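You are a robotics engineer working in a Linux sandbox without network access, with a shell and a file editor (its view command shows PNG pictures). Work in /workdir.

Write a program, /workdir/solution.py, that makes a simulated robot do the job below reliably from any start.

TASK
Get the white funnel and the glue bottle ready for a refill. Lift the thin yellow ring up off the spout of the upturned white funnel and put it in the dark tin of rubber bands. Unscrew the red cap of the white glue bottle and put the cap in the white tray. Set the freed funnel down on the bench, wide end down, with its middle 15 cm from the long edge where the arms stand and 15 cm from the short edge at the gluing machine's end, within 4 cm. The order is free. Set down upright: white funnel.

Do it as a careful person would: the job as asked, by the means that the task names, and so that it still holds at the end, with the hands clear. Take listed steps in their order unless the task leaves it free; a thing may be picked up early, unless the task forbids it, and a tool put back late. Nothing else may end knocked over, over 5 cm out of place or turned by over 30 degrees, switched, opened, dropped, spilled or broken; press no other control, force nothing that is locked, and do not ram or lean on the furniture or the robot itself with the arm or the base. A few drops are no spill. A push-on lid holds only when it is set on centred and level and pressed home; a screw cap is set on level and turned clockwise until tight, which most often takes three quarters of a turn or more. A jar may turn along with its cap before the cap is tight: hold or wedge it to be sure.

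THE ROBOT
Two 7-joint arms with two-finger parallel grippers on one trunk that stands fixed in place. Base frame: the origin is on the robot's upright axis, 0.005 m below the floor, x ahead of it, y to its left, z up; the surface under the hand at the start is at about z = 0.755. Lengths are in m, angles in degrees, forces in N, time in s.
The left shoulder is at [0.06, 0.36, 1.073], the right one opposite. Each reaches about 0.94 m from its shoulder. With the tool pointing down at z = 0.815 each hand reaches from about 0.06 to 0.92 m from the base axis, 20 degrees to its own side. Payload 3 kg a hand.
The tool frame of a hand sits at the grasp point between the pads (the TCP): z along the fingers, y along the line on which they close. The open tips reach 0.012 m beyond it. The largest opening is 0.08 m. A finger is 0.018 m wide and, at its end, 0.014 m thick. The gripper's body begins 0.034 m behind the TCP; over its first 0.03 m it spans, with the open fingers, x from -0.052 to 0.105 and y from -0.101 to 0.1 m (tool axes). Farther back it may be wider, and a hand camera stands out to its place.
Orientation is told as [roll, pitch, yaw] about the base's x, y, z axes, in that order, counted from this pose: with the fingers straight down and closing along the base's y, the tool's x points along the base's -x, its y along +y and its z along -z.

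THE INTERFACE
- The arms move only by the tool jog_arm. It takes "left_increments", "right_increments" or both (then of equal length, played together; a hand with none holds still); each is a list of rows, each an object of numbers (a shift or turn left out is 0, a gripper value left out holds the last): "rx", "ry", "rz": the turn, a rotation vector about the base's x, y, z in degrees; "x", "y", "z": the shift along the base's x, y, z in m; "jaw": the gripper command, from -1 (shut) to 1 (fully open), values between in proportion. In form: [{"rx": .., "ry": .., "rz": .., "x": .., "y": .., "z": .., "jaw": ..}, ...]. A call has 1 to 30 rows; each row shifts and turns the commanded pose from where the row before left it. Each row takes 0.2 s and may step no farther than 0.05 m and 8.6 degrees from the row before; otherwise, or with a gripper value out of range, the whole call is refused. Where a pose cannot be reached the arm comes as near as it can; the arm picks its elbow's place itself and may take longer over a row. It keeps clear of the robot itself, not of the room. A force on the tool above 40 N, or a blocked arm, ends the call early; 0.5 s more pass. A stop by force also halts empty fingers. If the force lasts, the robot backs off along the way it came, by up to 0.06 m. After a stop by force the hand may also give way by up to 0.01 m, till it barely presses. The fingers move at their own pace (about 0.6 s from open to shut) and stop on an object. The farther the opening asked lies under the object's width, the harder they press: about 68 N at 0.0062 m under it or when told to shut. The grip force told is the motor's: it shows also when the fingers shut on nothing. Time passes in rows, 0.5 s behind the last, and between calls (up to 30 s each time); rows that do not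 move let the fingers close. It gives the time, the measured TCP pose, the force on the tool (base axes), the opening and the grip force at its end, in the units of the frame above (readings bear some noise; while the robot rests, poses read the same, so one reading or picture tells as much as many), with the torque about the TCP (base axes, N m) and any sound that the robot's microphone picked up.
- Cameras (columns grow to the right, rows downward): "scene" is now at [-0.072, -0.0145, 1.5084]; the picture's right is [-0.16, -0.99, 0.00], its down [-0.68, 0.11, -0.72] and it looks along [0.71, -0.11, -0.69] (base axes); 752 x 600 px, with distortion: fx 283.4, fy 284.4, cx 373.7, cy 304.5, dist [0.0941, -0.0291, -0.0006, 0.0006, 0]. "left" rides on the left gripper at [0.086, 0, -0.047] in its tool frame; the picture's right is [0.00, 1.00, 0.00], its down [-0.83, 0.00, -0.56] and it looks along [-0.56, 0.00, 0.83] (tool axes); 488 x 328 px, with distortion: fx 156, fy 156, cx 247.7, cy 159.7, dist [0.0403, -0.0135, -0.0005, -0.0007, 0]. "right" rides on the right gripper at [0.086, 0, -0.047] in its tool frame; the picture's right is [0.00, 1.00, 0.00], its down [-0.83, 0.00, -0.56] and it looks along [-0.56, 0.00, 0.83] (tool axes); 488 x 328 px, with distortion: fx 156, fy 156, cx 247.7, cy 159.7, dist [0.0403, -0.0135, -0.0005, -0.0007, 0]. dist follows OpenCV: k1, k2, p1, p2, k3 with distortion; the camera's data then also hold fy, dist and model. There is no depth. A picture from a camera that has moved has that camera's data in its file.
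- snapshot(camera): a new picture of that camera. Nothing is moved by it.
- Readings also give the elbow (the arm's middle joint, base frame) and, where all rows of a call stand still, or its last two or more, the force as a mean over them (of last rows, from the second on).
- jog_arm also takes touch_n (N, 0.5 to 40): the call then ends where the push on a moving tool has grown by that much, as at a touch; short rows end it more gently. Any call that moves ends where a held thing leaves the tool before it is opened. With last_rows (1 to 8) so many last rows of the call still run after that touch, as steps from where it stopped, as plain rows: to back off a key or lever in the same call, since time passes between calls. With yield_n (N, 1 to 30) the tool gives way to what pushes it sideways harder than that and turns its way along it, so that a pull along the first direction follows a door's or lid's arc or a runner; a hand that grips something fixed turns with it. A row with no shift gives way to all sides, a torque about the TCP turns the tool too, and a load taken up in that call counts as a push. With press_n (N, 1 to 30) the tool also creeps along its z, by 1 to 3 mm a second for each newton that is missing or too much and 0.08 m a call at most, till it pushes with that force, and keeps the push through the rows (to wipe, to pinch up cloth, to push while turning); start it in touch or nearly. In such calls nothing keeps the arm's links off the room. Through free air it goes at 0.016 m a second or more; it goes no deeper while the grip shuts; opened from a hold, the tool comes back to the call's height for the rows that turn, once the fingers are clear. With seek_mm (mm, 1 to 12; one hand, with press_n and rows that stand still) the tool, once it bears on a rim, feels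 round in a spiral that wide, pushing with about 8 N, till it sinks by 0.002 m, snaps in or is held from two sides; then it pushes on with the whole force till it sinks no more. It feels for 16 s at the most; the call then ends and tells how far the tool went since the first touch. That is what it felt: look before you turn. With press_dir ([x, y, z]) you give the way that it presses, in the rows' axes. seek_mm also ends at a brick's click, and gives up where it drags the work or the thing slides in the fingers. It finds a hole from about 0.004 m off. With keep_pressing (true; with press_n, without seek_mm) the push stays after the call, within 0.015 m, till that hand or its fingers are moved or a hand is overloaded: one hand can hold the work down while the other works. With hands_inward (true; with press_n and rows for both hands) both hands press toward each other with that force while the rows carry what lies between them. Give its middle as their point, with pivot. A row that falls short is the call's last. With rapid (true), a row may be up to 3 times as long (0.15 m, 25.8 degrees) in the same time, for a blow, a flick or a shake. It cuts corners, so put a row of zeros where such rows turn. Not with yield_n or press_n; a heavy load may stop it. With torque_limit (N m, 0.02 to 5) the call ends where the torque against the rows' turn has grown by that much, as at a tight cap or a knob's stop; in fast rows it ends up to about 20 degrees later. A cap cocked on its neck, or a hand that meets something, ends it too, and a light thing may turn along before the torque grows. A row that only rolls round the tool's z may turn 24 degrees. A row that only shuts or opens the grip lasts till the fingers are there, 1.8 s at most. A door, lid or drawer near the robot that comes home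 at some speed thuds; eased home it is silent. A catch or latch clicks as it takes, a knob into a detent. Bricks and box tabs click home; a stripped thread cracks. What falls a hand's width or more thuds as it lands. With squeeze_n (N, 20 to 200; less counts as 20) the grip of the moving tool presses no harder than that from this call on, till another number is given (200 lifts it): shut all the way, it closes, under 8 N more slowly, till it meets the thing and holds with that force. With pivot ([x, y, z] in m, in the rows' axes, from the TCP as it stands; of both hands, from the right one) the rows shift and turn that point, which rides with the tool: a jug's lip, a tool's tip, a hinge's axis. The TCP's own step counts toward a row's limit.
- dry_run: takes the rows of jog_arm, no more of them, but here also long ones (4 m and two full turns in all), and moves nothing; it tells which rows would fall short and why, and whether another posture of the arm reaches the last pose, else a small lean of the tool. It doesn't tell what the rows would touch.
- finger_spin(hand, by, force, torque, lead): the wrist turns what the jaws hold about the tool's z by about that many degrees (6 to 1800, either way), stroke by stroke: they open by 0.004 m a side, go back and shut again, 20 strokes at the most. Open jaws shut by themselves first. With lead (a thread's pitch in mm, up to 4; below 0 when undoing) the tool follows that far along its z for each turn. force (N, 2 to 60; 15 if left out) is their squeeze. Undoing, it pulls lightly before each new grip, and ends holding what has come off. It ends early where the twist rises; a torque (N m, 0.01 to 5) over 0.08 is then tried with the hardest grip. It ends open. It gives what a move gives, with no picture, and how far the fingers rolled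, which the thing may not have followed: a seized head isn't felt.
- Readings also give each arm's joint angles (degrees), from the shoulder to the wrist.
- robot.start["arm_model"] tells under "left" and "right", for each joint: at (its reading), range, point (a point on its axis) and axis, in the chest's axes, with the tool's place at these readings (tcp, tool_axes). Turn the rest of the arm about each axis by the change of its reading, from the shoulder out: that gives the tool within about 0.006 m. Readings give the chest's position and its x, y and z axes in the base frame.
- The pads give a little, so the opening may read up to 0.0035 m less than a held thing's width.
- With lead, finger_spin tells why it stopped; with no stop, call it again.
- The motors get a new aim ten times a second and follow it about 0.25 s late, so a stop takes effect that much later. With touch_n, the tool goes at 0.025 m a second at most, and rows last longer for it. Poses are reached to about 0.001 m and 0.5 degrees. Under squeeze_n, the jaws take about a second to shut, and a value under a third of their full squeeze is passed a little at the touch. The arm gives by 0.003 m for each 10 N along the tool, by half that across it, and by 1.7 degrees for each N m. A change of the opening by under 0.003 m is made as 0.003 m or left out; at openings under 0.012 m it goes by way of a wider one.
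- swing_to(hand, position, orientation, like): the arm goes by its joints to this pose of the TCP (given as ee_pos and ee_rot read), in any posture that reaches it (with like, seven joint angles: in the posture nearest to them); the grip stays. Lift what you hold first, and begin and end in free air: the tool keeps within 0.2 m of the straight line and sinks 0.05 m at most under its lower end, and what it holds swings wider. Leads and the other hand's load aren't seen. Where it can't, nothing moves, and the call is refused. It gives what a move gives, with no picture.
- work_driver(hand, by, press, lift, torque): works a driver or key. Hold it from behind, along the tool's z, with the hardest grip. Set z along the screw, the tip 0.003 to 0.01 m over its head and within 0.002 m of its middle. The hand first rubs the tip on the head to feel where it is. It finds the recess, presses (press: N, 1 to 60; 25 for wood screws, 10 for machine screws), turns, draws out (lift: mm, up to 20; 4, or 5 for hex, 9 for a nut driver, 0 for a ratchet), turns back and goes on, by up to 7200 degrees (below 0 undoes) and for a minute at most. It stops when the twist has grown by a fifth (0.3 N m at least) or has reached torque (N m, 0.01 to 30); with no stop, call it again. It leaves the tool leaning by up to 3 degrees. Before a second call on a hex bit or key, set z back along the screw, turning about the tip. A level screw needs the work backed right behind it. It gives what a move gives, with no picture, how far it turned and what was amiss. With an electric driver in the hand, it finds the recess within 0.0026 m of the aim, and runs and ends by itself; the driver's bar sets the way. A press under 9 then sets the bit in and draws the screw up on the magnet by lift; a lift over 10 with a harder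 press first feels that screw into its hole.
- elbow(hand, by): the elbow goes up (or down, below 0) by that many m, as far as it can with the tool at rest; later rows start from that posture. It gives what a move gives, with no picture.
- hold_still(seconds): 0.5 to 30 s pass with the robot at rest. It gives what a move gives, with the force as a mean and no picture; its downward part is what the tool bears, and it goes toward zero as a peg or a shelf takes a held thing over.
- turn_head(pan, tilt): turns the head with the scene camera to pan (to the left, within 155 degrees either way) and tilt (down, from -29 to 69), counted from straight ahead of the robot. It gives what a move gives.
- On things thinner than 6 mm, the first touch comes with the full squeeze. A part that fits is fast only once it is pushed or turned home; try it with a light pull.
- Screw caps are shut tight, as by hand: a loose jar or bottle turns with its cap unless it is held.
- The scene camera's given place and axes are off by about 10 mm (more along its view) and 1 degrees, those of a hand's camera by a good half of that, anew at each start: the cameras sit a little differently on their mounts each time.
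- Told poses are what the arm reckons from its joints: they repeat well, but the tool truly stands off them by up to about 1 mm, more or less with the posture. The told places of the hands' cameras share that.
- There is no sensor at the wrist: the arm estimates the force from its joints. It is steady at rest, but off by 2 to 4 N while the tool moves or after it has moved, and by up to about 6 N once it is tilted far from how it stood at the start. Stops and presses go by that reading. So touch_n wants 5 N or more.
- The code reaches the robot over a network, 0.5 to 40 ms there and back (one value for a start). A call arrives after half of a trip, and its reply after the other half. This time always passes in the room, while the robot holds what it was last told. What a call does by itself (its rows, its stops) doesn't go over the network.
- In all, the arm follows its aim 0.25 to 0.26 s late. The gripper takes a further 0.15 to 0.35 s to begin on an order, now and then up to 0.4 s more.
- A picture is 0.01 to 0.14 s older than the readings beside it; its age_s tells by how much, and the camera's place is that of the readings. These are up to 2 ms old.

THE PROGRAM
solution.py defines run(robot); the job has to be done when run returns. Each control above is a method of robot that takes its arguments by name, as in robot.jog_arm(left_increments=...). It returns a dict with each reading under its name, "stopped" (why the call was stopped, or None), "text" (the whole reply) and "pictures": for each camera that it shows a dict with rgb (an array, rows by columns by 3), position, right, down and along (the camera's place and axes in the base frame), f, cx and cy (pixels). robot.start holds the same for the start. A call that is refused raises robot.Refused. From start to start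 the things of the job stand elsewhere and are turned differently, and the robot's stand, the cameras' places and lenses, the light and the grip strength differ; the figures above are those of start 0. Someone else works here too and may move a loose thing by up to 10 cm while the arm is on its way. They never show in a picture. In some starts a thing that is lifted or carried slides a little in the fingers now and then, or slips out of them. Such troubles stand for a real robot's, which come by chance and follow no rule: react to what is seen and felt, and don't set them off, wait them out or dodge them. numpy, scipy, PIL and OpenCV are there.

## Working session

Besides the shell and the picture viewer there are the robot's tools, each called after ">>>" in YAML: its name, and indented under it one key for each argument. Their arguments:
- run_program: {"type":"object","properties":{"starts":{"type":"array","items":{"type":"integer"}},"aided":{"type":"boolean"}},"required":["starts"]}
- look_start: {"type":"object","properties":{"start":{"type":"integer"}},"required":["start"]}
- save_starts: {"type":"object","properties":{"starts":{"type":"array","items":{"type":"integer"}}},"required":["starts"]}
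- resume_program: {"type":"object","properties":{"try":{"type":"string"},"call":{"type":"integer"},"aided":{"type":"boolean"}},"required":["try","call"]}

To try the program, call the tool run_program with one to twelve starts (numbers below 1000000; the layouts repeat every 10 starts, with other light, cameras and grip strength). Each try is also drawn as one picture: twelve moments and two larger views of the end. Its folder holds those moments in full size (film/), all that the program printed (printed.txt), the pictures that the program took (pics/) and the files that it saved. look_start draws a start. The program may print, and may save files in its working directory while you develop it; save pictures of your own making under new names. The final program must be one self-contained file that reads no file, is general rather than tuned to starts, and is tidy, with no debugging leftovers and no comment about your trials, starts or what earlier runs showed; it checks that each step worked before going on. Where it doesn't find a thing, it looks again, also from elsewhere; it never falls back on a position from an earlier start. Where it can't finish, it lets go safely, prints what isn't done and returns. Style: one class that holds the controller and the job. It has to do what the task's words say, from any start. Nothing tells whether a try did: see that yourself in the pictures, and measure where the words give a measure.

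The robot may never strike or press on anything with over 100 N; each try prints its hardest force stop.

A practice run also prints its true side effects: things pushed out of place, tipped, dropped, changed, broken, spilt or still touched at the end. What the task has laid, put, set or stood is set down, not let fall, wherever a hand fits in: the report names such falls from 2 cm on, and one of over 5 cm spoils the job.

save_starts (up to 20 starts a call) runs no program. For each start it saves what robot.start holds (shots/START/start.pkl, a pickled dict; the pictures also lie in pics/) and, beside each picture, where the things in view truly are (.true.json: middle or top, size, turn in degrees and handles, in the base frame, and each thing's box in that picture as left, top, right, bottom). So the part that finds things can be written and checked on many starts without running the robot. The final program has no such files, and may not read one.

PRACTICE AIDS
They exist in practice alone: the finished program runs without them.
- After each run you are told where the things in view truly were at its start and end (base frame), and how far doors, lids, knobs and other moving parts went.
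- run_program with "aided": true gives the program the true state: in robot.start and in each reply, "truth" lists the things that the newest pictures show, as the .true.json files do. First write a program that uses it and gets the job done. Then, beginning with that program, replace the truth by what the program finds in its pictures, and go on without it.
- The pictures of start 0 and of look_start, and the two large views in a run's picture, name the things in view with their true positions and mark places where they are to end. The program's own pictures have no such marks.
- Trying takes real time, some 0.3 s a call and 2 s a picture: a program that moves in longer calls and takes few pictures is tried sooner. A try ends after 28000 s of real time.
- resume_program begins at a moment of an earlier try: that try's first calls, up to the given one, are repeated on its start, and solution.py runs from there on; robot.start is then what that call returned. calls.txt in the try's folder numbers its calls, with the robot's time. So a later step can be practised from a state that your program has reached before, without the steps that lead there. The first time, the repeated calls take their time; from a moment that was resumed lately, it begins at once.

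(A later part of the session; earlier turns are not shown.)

```bash
cd /workdir && wc -l solution.py && python3 -c "import ast;ast.parse(open('solution.py').read());print('ok')" && cp solution.py dev/final_v1.py && sed -n 1,330p solution.py
```

```text
1400 solution.py
ok
"""Get the funnel and the glue bottle ready for a refill.

The hand cameras calibrate themselves on the bench and find its corner and the things on it.
The ring goes from the funnel into the tin, the funnel to its place by the corner, and the cap,
unscrewed by one hand while the other holds the bottle, into the tray.
Lengths are in m and angles in degrees; heights of things are counted from the bench top.
"""
import contextlib
import itertools
from types import SimpleNamespace

import cv2
import numpy as np
from scipy.optimize import least_squares
from scipy.spatial import cKDTree
from scipy.spatial.transform import Rotation

HANDS = ("left", "right")
SIDE = {"left": 1, "right": -1}
OTHER = {"left": "right", "right": "left"}
UP = np.array([0.0, 0.0, 1.0])
FINGERS_DOWN = np.diag([-1.0, 1.0, -1.0])

ROUGH_BENCH_Z = 0.755
WORK_MIDDLE, WORK_DEPTH = np.array([0.6, 0.0]), 0.57
GOAL_FROM_EDGES = 0.15
MOST_TRIES = 8

# Round things as stacks of (height, radius), the containers as (length, width, height).
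SHAPES = {
    "funnel": (((0.004, 0.058), (0.0064, 0.058), (0.073, 0.0092)), ((0.073, 0.0085), (0.1257, 0.0064))),
    "bottle": (((0.155, 0.0178), (0.1713, 0.0178)), ((0.150, 0.0172), (0.152, 0.0172))),
}
LEAST_SHARES = {"funnel": 0.62, "bottle": 0.85}
BOXES = {"tray": (0.170, 0.100, 0.030), "tin": (0.267, 0.130, 0.038)}
BULK = {"funnel": ((0.012, 0.078), (0.045, 0.052), (0.08, 0.035), (0.127, 0.01)),
        "bottle": ((0.135, 0.033), (0.172, 0.02))}
RING_HALF_AXES, LEAST_RING_SCORE = (0.031, 0.012), 0.42
RING_HEIGHT, SPOUT_GRIP_HEIGHT, BOTTLE_GRIP_HEIGHT, CAP_HEIGHT = 0.0735, 0.103, 0.07, 0.163
BANDS_HEIGHT, COLLAR_HEIGHT = 0.032, 0.151

# The least and the greatest opening of fingers that hold a thing.
GRIP_GAPS = {"ring": (0.02, 0.07), "funnel": (0.008, 0.024), "bottle": (0.054, 0.07), "cap": (0.011, 0.042)}

# Balls (x, y, z, radius in the tool frame) that fill a hand and its wrist.
HAND_BALLS = np.array(
    [(0, 0, -0.135, 0.046), (0, 0, -0.17, 0.048), (0, 0, -0.21, 0.05), (0, 0, -0.25, 0.046),
     (0, 0.065, -0.125, 0.025), (0, -0.065, -0.125, 0.025), (0.09, 0, -0.062, 0.02),
     (0.055, 0, -0.08, 0.012), (-0.032, 0, -0.06, 0.022)]
    + [(0, y, z, 0.026) for y in (-0.078, -0.04, 0, 0.04, 0.078) for z in (-0.06, -0.085)])
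FINGER_BALLS = ((0.007, 0.004, 0.008), (0.009, -0.012, 0.01), (0.012, -0.027, 0.012))  # y from the pad, z, radius
CAMERA_AT, CAMERA_ALONG = np.array([0.086, 0, -0.047]), np.array([-0.56, 0, 0.83])

# Where both hands look from at first: x, y to the hand's own side, height, turn and lean.
SURVEY = ((0.50, 0.20, 0.305, 0, 25), (0.56, 0.20, 0.275, 55, 5), (0.66, 0.17, 0.315, 0, 45),
          (0.56, 0.16, 0.275, -55, 10), (0.60, 0.20, 0.275, 0, -5))

# How things look from above: shade, height of the outline, its half length, half width and
# corner radius, and the least score of a true match.
LOOKS = {
    "funnel": ("white", 0.003, 0.0575, 0.0575, 0.0575, 0.58),
    "tray": ("white", 0.026, 0.085, 0.05, 0.012, 0.55),
    "tin": ("green", 0.03, 0.1335, 0.065, 0.015, 0.55),
    "bottle": ("red", 0.165, 0.019, 0.019, 0.019, 0.5),
    "cap": ("red", 0.012, 0.019, 0.019, 0.019, 0.35),
}


class RefillJob:
    """The controller of the two arms and their cameras, and the job that they do."""

    class Setback(Exception):
        """A step did not work out; it is begun again with a fresh look."""

    def __init__(self, robot):
        self.robot, self.state = robot, robot.start
        self.arms = {hand: self.read_arm(robot.start, hand) for hand in HANDS}
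        self.bench_z = ROUGH_BENCH_Z
        self.corner = self.bench_axes = self.clutter = None
        self.mounts, self.wood, self.places = {}, {}, {}
        self.held = dict.fromkeys(HANDS)
        self.busy_hand = self.side_hold = None
        self.cap_is_loose, self.undone = False, set()

    # ------------------------------------------------------------------ geometry

    @staticmethod
    def way(heading):
        """The level unit vector of a heading."""
        return np.array([np.cos(np.radians(heading)), np.sin(np.radians(heading)), 0.0])

    @staticmethod
    def heading(vector):
        return float(np.degrees(np.arctan2(vector[1], vector[0])))

    @staticmethod
    def aim(heading, lean=0.0):
        """The tool's axes with its camera toward a heading, the fingers leaning that way from down."""
        return Rotation.from_euler("yz", [lean, heading + 180], degrees=True).as_matrix() @ FINGERS_DOWN

    def over(self, place, height):
        """The point at a height over a place on the bench."""
        return np.array([place[0], place[1], self.bench_z + height])

    # ------------------------------------------------------------------ cameras

    def make_view(self, hand, picture):
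        """A picture of a hand's camera, with all that is needed to measure in it."""
        lens = np.array([[picture["f"], 0, picture["cx"]],
                         [0, picture.get("fy", picture["f"]), picture["cy"]], [0, 0, 1]])
        view = SimpleNamespace(
            hand=hand, rgb=np.asarray(picture["rgb"], np.uint8), lens=lens,
            dist=np.array(picture.get("dist", np.zeros(5)), float),
            told_at=np.array(picture["position"], float),
            told_axes=np.array([picture[axis] for axis in ("right", "down", "along")], float),
            tool=self.pose(hand), gap=self.gap(hand), shades=None)
        self.mount_view(view)
        return view

    def mount_view(self, view):
        """Correct the camera's place by its mount, and mask what the hand itself hides."""
        mount = self.mounts.get(view.hand, np.zeros(6))
        view.at = view.told_at + mount[:3] @ view.told_axes
        view.axes = Rotation.from_rotvec(mount[3:]).as_matrix().T @ view.told_axes
        rows, columns = view.rgb.shape[:2]
        pixels = np.dstack(np.meshgrid(np.arange(1.5, columns, 4), np.arange(1.5, rows, 4)))
        tcp, turn = view.tool
        rays = self.rays(view, pixels) @ view.axes @ turn + 1e-9
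        eye, half = (view.at - tcp) @ turn, view.gap / 2
        parts = [((-0.01, 0, -0.06), (0.03, 0.105, 0.025))]
        for side in (-1, 1):
            parts += [((0, side * (half + 0.006), 0), (0.009, 0.006, 0.012)),
                      ((0, side * (half + 0.009), -0.016), (0.01, 0.009, 0.005)),
                      ((0, side * (half + 0.012), -0.03), (0.011, 0.012, 0.01))]
        margin = 0.002 if view.hand in self.mounts else 0.008
        free = np.ones(pixels.shape[:2], bool)
        for middle, size in parts:
            ends = [(np.add(middle, sign * np.add(size, margin)) - eye) / rays for sign in (-1, 1)]
            free &= np.minimum(*ends).max(-1) > np.maximum(*ends).min(-1)
        view.free = cv2.resize(free.astype(np.float32), (columns, rows))

    @staticmethod
    def rays(view, pixels):
        """Unit rays through pixels, in the camera's axes."""
        flat = cv2.undistortPointsIter(np.reshape(pixels, (-1, 1, 2)).astype(float), view.lens,
                                       view.dist, None, None, (cv2.TERM_CRITERIA_COUNT, 12, 0))
        rays = np.c_[flat[:, 0], np.ones(len(flat))].reshape(np.shape(pixels)[:-1] + (3,))
        return rays / np.linalg.norm(rays, axis=-1, keepdims=True)

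    @staticmethod
    def project(view, points):
        """Pixels of points; those outside the lens's field land far off the picture."""
        seen = (np.asarray(points) - view.at) @ view.axes.T
        depth = np.maximum(seen[..., 2], 1e-4)
        x, y = seen[..., 0] / depth, seen[..., 1] / depth
        r2 = x * x + y * y
        k1, k2, p1, p2, k3 = view.dist
        gain = 1 + r2 * (k1 + r2 * (k2 + r2 * k3))
        bent = np.stack([x * gain + 2 * p1 * x * y + p2 * (r2 + 2 * x * x),
                         y * gain + p1 * (r2 + 2 * y * y) + 2 * p2 * x * y], -1)
        pixels = bent * view.lens.diagonal()[:2] + view.lens[:2, 2]
        return np.where((r2 < 2.8)[..., None], pixels, -999).astype(np.float32)

    @staticmethod
    def sample(image, pixels):
        """An image's values at pixels (rows by columns by 2), zero outside it."""
        return cv2.remap(image, np.asarray(pixels, np.float32), None, cv2.INTER_LINEAR)

    @staticmethod
    def grid(middle, half, cell):
        """A level square of points round a point: x grows with the column, y with the row."""
        steps = np.arange(-round(half / cell), round(half / cell) + 1) * cell
        x, y = np.meshgrid(steps, steps)
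        return np.dstack([x, y, np.zeros_like(x)]) + middle

    def landmarks(self, view):
        """Rays to distinct spots, and their descriptors, taken from the view laid flat."""
        plane = self.grid(self.over(view.at + 0.2 * view.axes[2], 0), 0.45, 0.0018)
        pixels = self.project(view, plane)
        grey = np.log(view.rgb.astype(np.float32).mean(-1) + 15)
        grey = np.clip(128 + 170 * (grey - cv2.GaussianBlur(grey, (0, 0), 12)), 0, 255)
        usable = cv2.erode((self.sample(view.free, pixels) > 0.99).astype(np.uint8), np.ones((11, 11)))
        spots, looks = cv2.SIFT_create(900, contrastThreshold=0.02).detectAndCompute(
            self.sample(grey, pixels).astype(np.uint8), usable)
        cells = np.array([spot.pt + (0.25,) for spot in spots]).reshape(-1, 3) - 0.25
        rays = (plane[0, 0] + 0.0018 * cells - view.at) @ view.axes.T
        return rays / np.linalg.norm(rays, axis=1, keepdims=True), looks

    def calibrate(self, views):
        """Find how the cameras sit on their mounts: rays to the same spot have to meet."""
        marks = [self.landmarks(view) for view in views]
        matches = []
        for (i, (rays_i, looks_i)), (j, (rays_j, looks_j)) in itertools.combinations(enumerate(marks), 2):
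            if min(len(rays_i), len(rays_j)) > 2:
                matches += [((i, j), (rays_i[best.queryIdx], rays_j[best.trainIdx]))
                            for best, second in cv2.BFMatcher().knnMatch(looks_i, looks_j, k=2)
                            if best.distance < 0.7 * second.distance]
        if len(matches) < 100:
            return False
        owner, rays = (np.array(column) for column in zip(*matches))
        camera = np.array([HANDS.index(view.hand) for view in views])
        told_at = np.array([view.told_at for view in views])
        told_axes = np.array([view.told_axes for view in views])
        usual = np.array([0.006] * 3 + [0.012] * 3)

        def meet(scaled):
            mounts = (scaled.reshape(2, 6) * usual)[camera]
            eyes = (told_at + np.einsum("vi,vij->vj", mounts[:, :3], told_axes))[owner]
            axes = Rotation.from_rotvec(-mounts[:, 3:]).as_matrix() @ told_axes
            a, b = np.einsum("mki,mkij->kmj", rays, axes[owner])
            base, normal = eyes[:, 1] - eyes[:, 0], np.cross(a, b)
            sine = np.linalg.norm(normal, axis=1) + 1e-9
            far_a, far_b = ((np.cross(base, ray) * normal).sum(1) / sine ** 2 for ray in (b, a))
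            height = eyes[:, 0, 2] + far_a * a[:, 2]
            sound = (sine > 0.08) & (height > -0.2) & (height < self.bench_z + 0.2)
            return (base * normal).sum(1) / sine, np.hypot(far_a, far_b), sound

        scaled = np.zeros(12)
        for gate in (0.06, 0.015, 0.007):
            miss, distance, sound = meet(scaled)
            keep = sound & (np.abs(miss) < gate * distance)

            def errors(trial):
                ratio = meet(trial)[0][keep] / distance[keep] / (gate / 3)
                return np.r_[np.sign(ratio) * np.sqrt(np.log1p(ratio ** 2)), trial]

            scaled = least_squares(errors, scaled, max_nfev=20).x
        if np.bincount(camera[owner[keep]].ravel(), minlength=2).min() < 80:
            return False
        self.mounts = dict(zip(HANDS, scaled.reshape(2, 6) * usual))
        for view in views:
            self.mount_view(view)
        return True

    # ------------------------------------------------------------------ finding things

    @staticmethod
    def tones(view, haze=4):
        """Brightness, warmth and greenness of each pixel, on a log scale; haze mutes dark colours."""
        red, green, blue = cv2.split(np.log(cv2.GaussianBlur(view.rgb.astype(np.float32), (0, 0), 0.7) + haze))
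        return np.dstack([(red + green + blue) / 3, red - blue, green - (red + blue) / 2])

    def tones_at(self, view, tones, points):
        pixels = self.project(view, np.reshape(points, (1, -1, 3)))
        return self.sample(tones, pixels)[self.sample(view.free, pixels) > 0.99]

    @staticmethod
    def settle_tone(samples, tone):
        """The middle of the cluster of samples whose hue is near that of a tone."""
        for _ in range(4):
            near = samples[np.hypot(samples[:, 1] - tone[1], 2 * (samples[:, 2] - tone[2])) < 0.09]
            if len(near) > 30:
                tone = np.median(near, axis=0)
        return tone

    def learn_wood(self, views):
        """Each camera's colour of the bench top: the warmest large patch in front of the robot."""
        patch = self.grid(self.over((0.58, -0.05), 0), 0.2, 0.008)
        for hand in HANDS:
            samples = np.vstack([self.tones_at(v, self.tones(v), patch) for v in views if v.hand == hand])
            warm = samples[samples[:, 1] > np.percentile(samples[:, 1], 65)]
            self.wood[hand] = self.settle_tone(samples, np.median(warm, axis=0))

    def shade(self, view, name):
        """How well each pixel fits a colour, judged against the wood in the same picture."""
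        if view.shades is None:
            tones = self.tones(view)
            patch = self.grid(self.over(view.at + 0.1 * view.axes[2], 0), 0.3, 0.008)
            if self.corner is not None:
                patch = patch[self.on_bench(patch)]
            wood = self.wood[view.hand]
            if patch.size:
                wood = self.settle_tone(self.tones_at(view, tones, patch), wood)
            bright, warm, green = cv2.split((tones - wood).astype(np.float32))
            red, blue = np.exp(bright + warm / 2 - green / 3), np.exp(bright - warm / 2 - green / 3)
            view.shades = {
                "wood": np.exp(-(warm / 0.13) ** 2 - (green / 0.05) ** 2 - (bright / 0.6) ** 2),
                "white": np.clip((bright + 0.05) / 0.3, 0, 1) * np.clip((-warm - 0.05) / 0.15, 0, 1),
                "green": np.clip((cv2.GaussianBlur(green, (0, 0), 1.2) - 0.02) / 0.05, 0, 1) * (warm < 0.15),
                "red": np.clip((warm / 2 - green - 0.13) / 0.22, 0, 1) * np.clip(-green / 0.12, 0, 1),
                "ochre": self.tones(view, 60) @ np.float32([0, 1, -0.3]),
                "white edge": blue,
                "red edge": red - np.exp(bright + 2 * green / 3),
            }
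        return view.shades[name]

    def top_view(self, views, shade, points):
        """A shade at points, as a mean over views that favours steep ones, and where it is known."""
        total, weights = np.zeros((2,) + points.shape[:2], np.float32)
        for view in views:
            pixels, sight = self.project(view, points), view.at - points
            weight = (self.sample(view.free, pixels) > 0.99) * (sight[..., 2] ** 2 / (sight ** 2).sum(-1)) ** 2
            total += weight * self.sample(self.shade(view, shade), pixels)
            weights += weight
        return total / np.maximum(weights, 1e-6), (weights > 0.01).astype(np.float32)

    def find_corner(self, views):
        """Find the bench's near left corner: wood inside both of its edges and none outside."""
        cell, band, along, across = 0.004, 7, 150, 100
        points = self.grid(self.over((0.5, 0.0), 0), 0.9, cell)
        wood, known = self.top_view(views, "wood", points)
        layers, size = np.dstack([wood, known]), len(wood)
        best = (0.3, None, None)
        for yaw in range(-70, 71):
            warp = cv2.getRotationMatrix2D((size // 2, size // 2), -yaw, 1)
            wood, known = cv2.split(cv2.warpAffine(layers, warp, (size, size), flags=cv2.WARP_INVERSE_MAP | 1))
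            steps = []
            for axis, box, run, anchor in ((1, (band, 1), (1, along), (0, along - 1)),
                                           (0, (1, band), (across, 1), (0, 0))):
                mean, sure = (cv2.blur(layer, box, anchor=(0, 0)) for layer in (wood, known))
                step = (mean - np.roll(mean, band, axis)) * (sure + np.roll(sure, band, axis) > 1.99)
                steps.append(cv2.blur(step, run, anchor=anchor))
            score = np.sqrt(np.maximum(steps[0], 0) * np.maximum(-steps[1], 0))
            _, top, _, (column, row) = cv2.minMaxLoc(score)
            if top > best[0]:
                best = (top, points[0, 0, :2] + cell * warp @ (column - 0.5, row - 0.5, 1), yaw)
        if best[1] is None:
            return False
        self.corner = best[1]
        self.bench_axes = np.array([self.way(best[2] - 90)[:2], self.way(best[2])[:2]])
        for view in views:
            view.shades = None
        return True

    def from_edges(self, points):
        """Distances of points from the bench's short edge and from its long edge."""
        return (np.asarray(points)[..., :2] - self.corner) @ self.bench_axes.T

    def on_bench(self, points, margin=0.0):
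        return self.from_edges(points).min(-1) > margin
```

>>> run_program:
  starts: [200,201,202,203,204,205,206,207,208,209]

```text
start 200: the program ran to its end; ended at 300 s after 196 calls; force stops 0; side effects: none; picture: runs/042_start200/film.png
truly, at the start (base frame, m): yellow pull ring middle [0.468, 0.224, 0.823], turned -90.0 degrees; rubber band tin middle [0.85, 0.166, 0.768], turned 110.0 degrees; glue bottle middle [0.543, -0.083, 0.833], turned 44.0 degrees; white work tray middle [0.767, -0.033, 0.764], turned 95.0 degrees; white funnel middle [0.468, 0.214, 0.812], turned -90.0 degrees; bench back strip top [0.602, -0.355, 0.749], turned 95.0 degrees; red bottle cap middle [0.543, -0.083, 0.913], turned 44.0 degrees; batch card middle [0.772, -0.218, 0.758], turned 104.0 degrees; glue pot lid middle [0.923, -0.042, 0.833], turned 95.0 degrees; glued block of batch cards middle [0.768, -0.224, 0.754], turned 97.0 degrees; yellow glue pot middle [0.923, -0.042, 0.792], turned 95.0 degrees; rubber stamp middle [0.777, -0.348, 0.79], turned 95.0 degrees; roller gluing machine plug middle [0.595, 0.349, 0.639], turned -175.0 degrees; tangle of rubber bands middle [0.851, 0.076, 0.769], turned 110.0 degrees; tally sheet middle [0.905, -0.193, 0.763], its own corners [[0.997, -0.255, 0.763], [0.994, -0.127, 0.764], [0.814, -0.131, 0.764], [0.817, -0.259, 0.763]], 100% lying open; tangle of rubber bands middle [0.792, 0.235, 0.769], turned 110.0 degrees
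truly, at the end (base frame, m): yellow pull ring middle [0.829, 0.24, 0.786], turned 97.0 degrees; rubber band tin middle [0.851, 0.167, 0.768], turned 110.0 degrees; glue bottle middle [0.543, -0.083, 0.833], turned 44.0 degrees; white work tray middle [0.768, -0.033, 0.764], turned 95.0 degrees; white funnel middle [0.552, 0.192, 0.812], turned -89.0 degrees; bench back strip top [0.602, -0.355, 0.749], turned 95.0 degrees
truly, parts that move: roller head turns from 0 (shut) to 9 (open) degrees: -0 at the start, -0 to -0 on the way, -0 at the end
Setback: the ring is not in the left hand
Setback: the funnel is not in the left hand
Done.

start 201: the program ran to its end; ended at 253 s after 161 calls; force stops 0; side effects: none; picture: runs/042_start201/film.png
truly, at the start (base frame, m): yellow pull ring middle [0.561, -0.052, 0.825], turned -173.0 degrees; rubber band tin middle [0.822, -0.006, 0.77], turned 98.0 degrees; glue bottle middle [0.406, -0.22, 0.835], turned -68.0 degrees; white work tray middle [0.699, -0.184, 0.766], turned 83.0 degrees; white funnel middle [0.551, -0.054, 0.814], turned -173.0 degrees; bench back strip top [0.47, -0.464, 0.751], turned 83.0 degrees; red bottle cap middle [0.406, -0.22, 0.915], turned -68.0 degrees; rubber stamp middle [0.642, -0.494, 0.792], turned 83.0 degrees; batch card middle [0.665, -0.366, 0.76], turned 92.0 degrees; glued block of batch cards middle [0.66, -0.37, 0.756], turned 85.0 degrees; large shoe heel middle [0.698, -0.579, 0.764], turned -6.0 degrees; tally sheet middle [0.8, -0.369, 0.766], its own corners [[0.877, -0.448, 0.765], [0.901, -0.323, 0.766], [0.724, -0.289, 0.766], [0.7, -0.415, 0.765]], 100% lying open; tangle of rubber bands middle [0.78, 0.074, 0.771], turned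 98.0 degrees; tally book middle [0.816, -0.372, 0.759], turned 79.0 degrees; small shoe heel middle [0.624, -0.639, 0.761], turned -71.0 degrees; glue pot lid middle [0.85, -0.225, 0.835], turned 83.0 degrees
truly, at the end (base frame, m): yellow pull ring middle [0.832, -0.006, 0.788], turned -81.0 degrees; rubber band tin middle [0.822, -0.006, 0.77], turned 98.0 degrees; glue bottle middle [0.406, -0.221, 0.835], turned -63.0 degrees; white work tray middle [0.7, -0.184, 0.766], turned 83.0 degrees; white funnel middle [0.545, 0.081, 0.814], turned -173.0 degrees; bench back strip top [0.47, -0.464, 0.751], turned 83.0 degrees; rubber stamp middle [0.642, -0.494, 0.792], turned 83.0 degrees; glued block of batch cards middle [0.66, -0.37, 0.756], turned 85.0 degrees; batch card middle [0.665, -0.366, 0.76], turned 92.0 degrees; small shoe heel middle [0.624, -0.639, 0.761], turned -71.0 degrees; large shoe heel middle [0.698, -0.579, 0.764], turned -6.0 degrees; large shoe heel middle [0.603, -0.691, 0.759], turned 86.0 degrees
truly, parts that move: power knob turns from 0 (shut) to 90 (open) degrees: 0 at the start, 0 to 0 on the way, 0 at the end
Done.

start 202: the program ran to its end; ended at 265 s after 171 calls; force stops 0; side effects: none; picture: runs/042_start202/film.png
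truly, at the start (base frame, m): yellow pull ring middle [0.418, 0.15, 0.818], turned 126.0 degrees; rubber band tin middle [0.773, 0.201, 0.763], turned 110.0 degrees; glue bottle middle [0.605, -0.317, 0.828], turned 118.0 degrees; white work tray middle [0.532, -0.125, 0.759], turned 162.0 degrees; white funnel middle [0.412, 0.158, 0.807], turned 126.0 degrees; bench back strip top [0.522, -0.318, 0.744], turned 95.0 degrees; red bottle cap middle [0.605, -0.317, 0.908], turned 118.0 degrees; tangle of rubber bands middle [0.716, 0.271, 0.764], turned 110.0 degrees; tangle of rubber bands middle [0.773, 0.292, 0.764], turned 110.0 degrees; tangle of rubber bands middle [0.745, 0.19, 0.764], turned 110.0 degrees; tangle of rubber bands middle [0.801, 0.212, 0.764], turned 110.0 degrees; rubber stamp middle [0.697, -0.313, 0.785], turned 95.0 degrees; batch card middle [0.693, -0.182, 0.753], turned 104.0 degrees; glued block of batch cards middle [0.689, -0.188, 0.749], turned 97.0 degrees; tangle of rubber bands middle [0.774, 0.111, 0.764], turned 110.0 degrees; tangle of rubber bands middle [0.83, 0.132, 0.764], turned 110.0 degrees
truly, at the end (base frame, m): yellow pull ring middle [0.777, 0.201, 0.782], turned 108.0 degrees; rubber band tin middle [0.775, 0.201, 0.763], turned 110.0 degrees; glue bottle middle [0.605, -0.318, 0.828], turned 119.0 degrees; white work tray middle [0.532, -0.126, 0.759], turned 162.0 degrees; white funnel middle [0.485, 0.24, 0.807], turned 126.0 degrees; bench back strip top [0.522, -0.318, 0.744], turned 95.0 degrees; large shoe heel middle [0.699, -0.514, 0.752], turned 98.0 degrees; small shoe heel middle [0.708, -0.458, 0.754], turned -60.0 degrees; rubber stamp middle [0.697, -0.313, 0.785], turned 95.0 degrees; medium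 shoe heel middle [0.721, -0.574, 0.755], turned 116.0 degrees
Done.

start 203: the program ran to its end; ended at 258 s after 167 calls; force stops 0; side effects: none; picture: runs/042_start203/film.png
truly, at the start (base frame, m): yellow pull ring middle [0.523, 0.05, 0.827], turned 28.0 degrees; rubber band tin middle [0.792, 0.158, 0.773], turned 110.0 degrees; glue bottle middle [0.476, -0.104, 0.838], turned 87.0 degrees; white work tray middle [0.708, -0.04, 0.769], turned 95.0 degrees; white funnel middle [0.531, 0.055, 0.816], turned 28.0 degrees; bench back strip top [0.541, -0.361, 0.754], turned 95.0 degrees; red bottle cap middle [0.476, -0.104, 0.917], turned 87.0 degrees; tangle of rubber bands middle [0.735, 0.228, 0.773], turned 110.0 degrees; tangle of rubber bands middle [0.792, 0.249, 0.773], turned 110.0 degrees; tangle of rubber bands middle [0.764, 0.147, 0.773], turned 110.0 degrees; glue pot lid middle [0.864, -0.05, 0.838], turned 95.0 degrees; batch card middle [0.711, -0.225, 0.763], turned 104.0 degrees; glued block of batch cards middle [0.708, -0.231, 0.759], turned 97.0 degrees; tangle of rubber bands middle [0.82, 0.169, 0.773], turned 110.0 degrees; rubber stamp middle [0.716, -0.355, 0.794], turned 95.0 degrees; tangle of rubber bands middle [0.793, 0.068, 0.773], turned 110.0 degrees
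truly, at the end (base frame, m): yellow pull ring middle [0.799, 0.159, 0.791], turned -71.0 degrees; rubber band tin middle [0.792, 0.158, 0.773], turned 110.0 degrees; glue bottle middle [0.476, -0.104, 0.838], turned 87.0 degrees; white work tray middle [0.711, -0.046, 0.769], turned 95.0 degrees; white funnel middle [0.524, 0.191, 0.816], turned 28.0 degrees; bench back strip top [0.541, -0.361, 0.754], turned 95.0 degrees; rubber stamp middle [0.716, -0.355, 0.794], turned 95.0 degrees; small shoe heel middle [0.727, -0.501, 0.763], turned -60.0 degrees; large shoe heel middle [0.717, -0.557, 0.762], turned 98.0 degrees
truly, parts that move: power knob turns from 0 (shut) to 90 (open) degrees: 0 at the start, 0 to 0 on the way, 0 at the end
Done.

start 204: the program ran to its end; ended at 252 s after 165 calls; force stops 0; side effects: none; picture: runs/042_start204/film.png
truly, at the start (base frame, m): yellow pull ring middle [0.47, 0.109, 0.819], turned -84.0 degrees; rubber band tin middle [0.83, 0.109, 0.764], turned 102.0 degrees; glue bottle middle [0.564, -0.208, 0.829], turned 173.0 degrees; white work tray middle [0.72, -0.076, 0.76], turned 87.0 degrees; white funnel middle [0.471, 0.099, 0.808], turned -84.0 degrees; bench back strip top [0.51, -0.372, 0.746], turned 87.0 degrees; red bottle cap middle [0.564, -0.208, 0.909], turned 173.0 degrees; batch card middle [0.698, -0.261, 0.754], turned 96.0 degrees; glued block of batch cards middle [0.694, -0.265, 0.75], turned 89.0 degrees; tangle of rubber bands middle [0.783, 0.186, 0.765], turned 102.0 degrees; rubber stamp middle [0.685, -0.39, 0.786], turned 87.0 degrees; tangle of rubber bands middle [0.801, 0.101, 0.765], turned 102.0 degrees; tangle of rubber bands middle [0.841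, 0.198, 0.765], turned 102.0 degrees; glue pot lid middle [0.873, -0.107, 0.829], turned 87.0 degrees; tally sheet middle [0.834, -0.254, 0.76], its own corners [[0.915, -0.328, 0.759], [0.93, -0.201, 0.76], [0.752, -0.18, 0.76], [0.737, -0.307, 0.759]], 100% lying open; tangle of rubber bands middle [0.859, 0.115, 0.765], turned 102.0 degrees
truly, at the end (base frame, m): yellow pull ring middle [0.834, 0.109, 0.783], turned -78.0 degrees; rubber band tin middle [0.831, 0.107, 0.764], turned 102.0 degrees; glue bottle middle [0.565, -0.208, 0.829], turned 173.0 degrees; white work tray middle [0.72, -0.075, 0.76], turned 88.0 degrees; white funnel middle [0.559, 0.167, 0.808], turned -81.0 degrees; bench back strip top [0.51, -0.372, 0.746], turned 87.0 degrees; rubber stamp middle [0.685, -0.39, 0.786], turned 87.0 degrees; small shoe heel middle [0.676, -0.536, 0.755], turned -67.0 degrees; large shoe heel middle [0.659, -0.59, 0.753], turned 90.0 degrees; medium shoe heel middle [0.673, -0.652, 0.756], turned 108.0 degrees
truly, parts that move: power knob turns from 0 (shut) to 90 (open) degrees: 0 at the start, 0 to 0 on the way, 0 at the end
Done.

start 205: the program ran to its end; ended at 277 s after 176 calls; force stops 0; side effects: none; picture: runs/042_start205/film.png
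truly, at the start (base frame, m): yellow pull ring middle [0.585, -0.047, 0.815], turned 103.0 degrees; rubber band tin middle [0.808, 0.147, 0.761], turned 108.0 degrees; glue bottle middle [0.441, -0.353, 0.826], turned -168.0 degrees; white work tray middle [0.717, -0.048, 0.757], turned 93.0 degrees; white funnel middle [0.583, -0.038, 0.804], turned 103.0 degrees; bench back strip top [0.537, -0.362, 0.742], turned 93.0 degrees; red bottle cap middle [0.441, -0.353, 0.905], turned -168.0 degrees; tangle of rubber bands middle [0.78, 0.137, 0.761], turned 108.0 degrees; rubber stamp middle [0.712, -0.363, 0.782], turned 93.0 degrees; tangle of rubber bands middle [0.753, 0.219, 0.761], turned 108.0 degrees; tangle of rubber bands middle [0.805, 0.057, 0.761], turned 108.0 degrees; tangle of rubber bands middle [0.836, 0.157, 0.761], turned 108.0 degrees; tangle of rubber bands middle [0.811, 0.237, 0.761], turned 108.0 degrees; glue pot lid middle [0.872, -0.063, 0.825], turned 93.0 degrees; tangle of rubber bands middle [0.862, 0.076, 0.761], turned 108.0 degrees; glued block of batch cards middle [0.709, -0.238, 0.747], turned 95.0 degrees
truly, at the end (base frame, m): yellow pull ring middle [0.813, 0.151, 0.779], turned 105.0 degrees; rubber band tin middle [0.808, 0.147, 0.761], turned 108.0 degrees; glue bottle middle [0.44, -0.35, 0.826], turned -169.0 degrees; white work tray middle [0.717, -0.047, 0.757], turned 93.0 degrees; white funnel middle [0.528, 0.2, 0.804], turned 103.0 degrees; bench back strip top [0.537, -0.362, 0.742], turned 93.0 degrees; rubber stamp middle [0.712, -0.363, 0.782], turned 93.0 degrees; small shoe heel middle [0.718, -0.509, 0.751], turned -62.0 degrees; large shoe heel middle [0.707, -0.565, 0.749], turned 96.0 degrees
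Done.

start 206: the program ran to its end; ended at 249 s after 160 calls; force stops 0; side effects: yellow pull ring was let fall 3 cm into its place; picture: runs/042_start206/film.png
truly, at the start (base frame, m): yellow pull ring middle [0.458, 0.202, 0.824], turned 89.0 degrees; rubber band tin middle [0.811, 0.097, 0.769], turned 103.0 degrees; glue bottle middle [0.533, -0.039, 0.834], turned -7.0 degrees; white work tray middle [0.703, -0.089, 0.765], turned 88.0 degrees; white funnel middle [0.458, 0.212, 0.813], turned 89.0 degrees; bench back strip top [0.498, -0.388, 0.75], turned 88.0 degrees; red bottle cap middle [0.533, -0.039, 0.914], turned -7.0 degrees; tangle of rubber bands middle [0.762, 0.174, 0.77], turned 103.0 degrees
truly, at the end (base frame, m): yellow pull ring middle [0.789, 0.121, 0.784], turned 134.0 degrees; rubber band tin middle [0.811, 0.097, 0.769], turned 103.0 degrees; glue bottle middle [0.534, -0.039, 0.834], turned -7.0 degrees; white work tray middle [0.705, -0.09, 0.765], turned 88.0 degrees; white funnel middle [0.538, 0.172, 0.813], turned 89.0 degrees; bench back strip top [0.498, -0.388, 0.75], turned 88.0 degrees; rubber stamp middle [0.673, -0.404, 0.791], turned 88.0 degrees; small shoe heel middle [0.666, -0.55, 0.76], turned -67.0 degrees; large shoe heel middle [0.65, -0.603, 0.758], turned 91.0 degrees; large shoe heel middle [0.735, -0.483, 0.763], turned -1.0 degrees; medium shoe heel middle [0.664, -0.666, 0.761], turned 109.0 degrees
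truly, parts that move: power knob turns from 0 (shut) to 90 (open) degrees: 0 at the start, 0 to 0 on the way, 0 at the end
Setback: the ring is not in the left hand
Done.

start 207: the program ran to its end; ended at 252 s after 165 calls; force stops 0; side effects: none; picture: runs/042_start207/film.png
truly, at the start (base frame, m): yellow pull ring middle [0.397, -0.031, 0.833], turned 4.0 degrees; rubber band tin middle [0.753, 0.192, 0.778], turned 111.0 degrees; glue bottle middle [0.427, -0.307, 0.843], turned 127.0 degrees; white work tray middle [0.673, -0.008, 0.774], turned 96.0 degrees; white funnel middle [0.407, -0.03, 0.822], turned 4.0 degrees; bench back strip top [0.512, -0.332, 0.759], turned 96.0 degrees; red bottle cap middle [0.427, -0.307, 0.923], turned 127.0 degrees; tangle of rubber bands middle [0.695, 0.261, 0.779], turned 111.0 degrees; tangle of rubber bands middle [0.726, 0.18, 0.779], turned 111.0 degrees; tangle of rubber bands middle [0.751, 0.282, 0.779], turned 111.0 degrees; tangle of rubber bands middle [0.781, 0.203, 0.779], turned 111.0 degrees; tangle of rubber bands middle [0.756, 0.102, 0.779], turned 111.0 degrees; tangle of rubber bands middle [0.812, 0.123, 0.779], turned 111.0 degrees; leather strip middle [0.855, 0.196, 0.761], turned 117.0 degrees; leather strip middle [0.863, 0.213, 0.761], turned 122.0 degrees; glue pot lid middle [0.83, -0.015, 0.843], turned 96.0 degrees
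truly, at the end (base frame, m): yellow pull ring middle [0.761, 0.188, 0.797], turned -71.0 degrees; rubber band tin middle [0.755, 0.19, 0.778], turned 111.0 degrees; glue bottle middle [0.429, -0.307, 0.843], turned 132.0 degrees; white work tray middle [0.673, -0.004, 0.774], turned 96.0 degrees; white funnel middle [0.483, 0.215, 0.822], turned 4.0 degrees; bench back strip top [0.512, -0.332, 0.759], turned 96.0 degrees; large shoe heel middle [0.693, -0.525, 0.767], turned 99.0 degrees; small shoe heel middle [0.701, -0.469, 0.769], turned -58.0 degrees; rubber stamp middle [0.687, -0.323, 0.8], turned 96.0 degrees; medium shoe heel middle [0.716, -0.584, 0.77], turned 117.0 degrees
Done.

start 208: the program ran to its end; ended at 261 s after 163 calls; force stops 0; side effects: none; picture: runs/042_start208/film.png
truly, at the start (base frame, m): yellow pull ring middle [0.498, -0.126, 0.833], turned -155.0 degrees; rubber band tin middle [0.812, 0.016, 0.779], turned 99.0 degrees; glue bottle middle [0.457, -0.315, 0.844], turned 125.0 degrees; white work tray middle [0.691, -0.163, 0.775], turned 84.0 degrees; white funnel middle [0.489, -0.13, 0.822], turned -155.0 degrees; bench back strip top [0.464, -0.445, 0.76], turned 84.0 degrees; red bottle cap middle [0.457, -0.315, 0.923], turned 125.0 degrees; rubber stamp middle [0.637, -0.474, 0.8], turned 84.0 degrees; batch card middle [0.658, -0.345, 0.769], turned 93.0 degrees; glued block of batch cards middle [0.653, -0.35, 0.765], turned 86.0 degrees; large shoe heel middle [0.693, -0.558, 0.772], turned -6.0 degrees; small shoe heel middle [0.619, -0.619, 0.769], turned -71.0 degrees
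truly, at the end (base frame, m): yellow pull ring middle [0.822, 0.016, 0.797], turned -81.0 degrees; rubber band tin middle [0.812, 0.016, 0.779], turned 99.0 degrees; glue bottle middle [0.459, -0.315, 0.844], turned 124.0 degrees; white work tray middle [0.692, -0.162, 0.775], turned 84.0 degrees; white funnel middle [0.533, 0.095, 0.822], turned -154.0 degrees; bench back strip top [0.464, -0.445, 0.76], turned 84.0 degrees; rubber stamp middle [0.637, -0.474, 0.8], turned 84.0 degrees; small shoe heel middle [0.619, -0.619, 0.769], turned -71.0 degrees; glued block of batch cards middle [0.653, -0.35, 0.765], turned 86.0 degrees; batch card middle [0.658, -0.345, 0.769], turned 93.0 degrees; large shoe heel middle [0.599, -0.671, 0.767], turned 87.0 degrees; large shoe heel middle [0.693, -0.558, 0.772], turned -6.0 degrees
Done.

start 209: the program ran to its end; ended at 295 s after 196 calls; force stops 0; side effects: none; picture: runs/042_start209/film.png
truly, at the start (base frame, m): yellow pull ring middle [0.471, 0.021, 0.833], turned -17.0 degrees; rubber band tin middle [0.835, 0.152, 0.778], turned 111.0 degrees; glue bottle middle [0.622, -0.362, 0.843], turned 177.0 degrees; white work tray middle [0.754, -0.048, 0.774], turned 96.0 degrees; white funnel middle [0.481, 0.018, 0.822], turned -17.0 degrees; bench back strip top [0.592, -0.372, 0.759], turned 96.0 degrees; red bottle cap middle [0.622, -0.362, 0.923], turned 177.0 degrees; tangle of rubber bands middle [0.776, 0.221, 0.779], turned 111.0 degrees; tangle of rubber bands middle [0.807, 0.14, 0.779], turned 111.0 degrees; tangle of rubber bands middle [0.832, 0.242, 0.779], turned 111.0 degrees; tangle of rubber bands middle [0.863, 0.163, 0.779], turned 111.0 degrees; tangle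 of rubber bands middle [0.837, 0.062, 0.779], turned 111.0 degrees; rubber stamp middle [0.768, -0.363, 0.8], turned 96.0 degrees; tangle of rubber bands middle [0.893, 0.083, 0.779], turned 111.0 degrees; batch card middle [0.761, -0.233, 0.768], turned 105.0 degrees; glued block of batch cards middle [0.757, -0.239, 0.764], turned 98.0 degrees
truly, at the end (base frame, m): yellow pull ring middle [0.843, 0.156, 0.797], turned -73.0 degrees; rubber band tin middle [0.835, 0.152, 0.778], turned 111.0 degrees; glue bottle middle [0.623, -0.362, 0.843], turned 178.0 degrees; white work tray middle [0.755, -0.049, 0.774], turned 96.0 degrees; white funnel middle [0.562, 0.177, 0.822], turned -16.0 degrees; bench back strip top [0.592, -0.372, 0.759], turned 96.0 degrees
Done.
```

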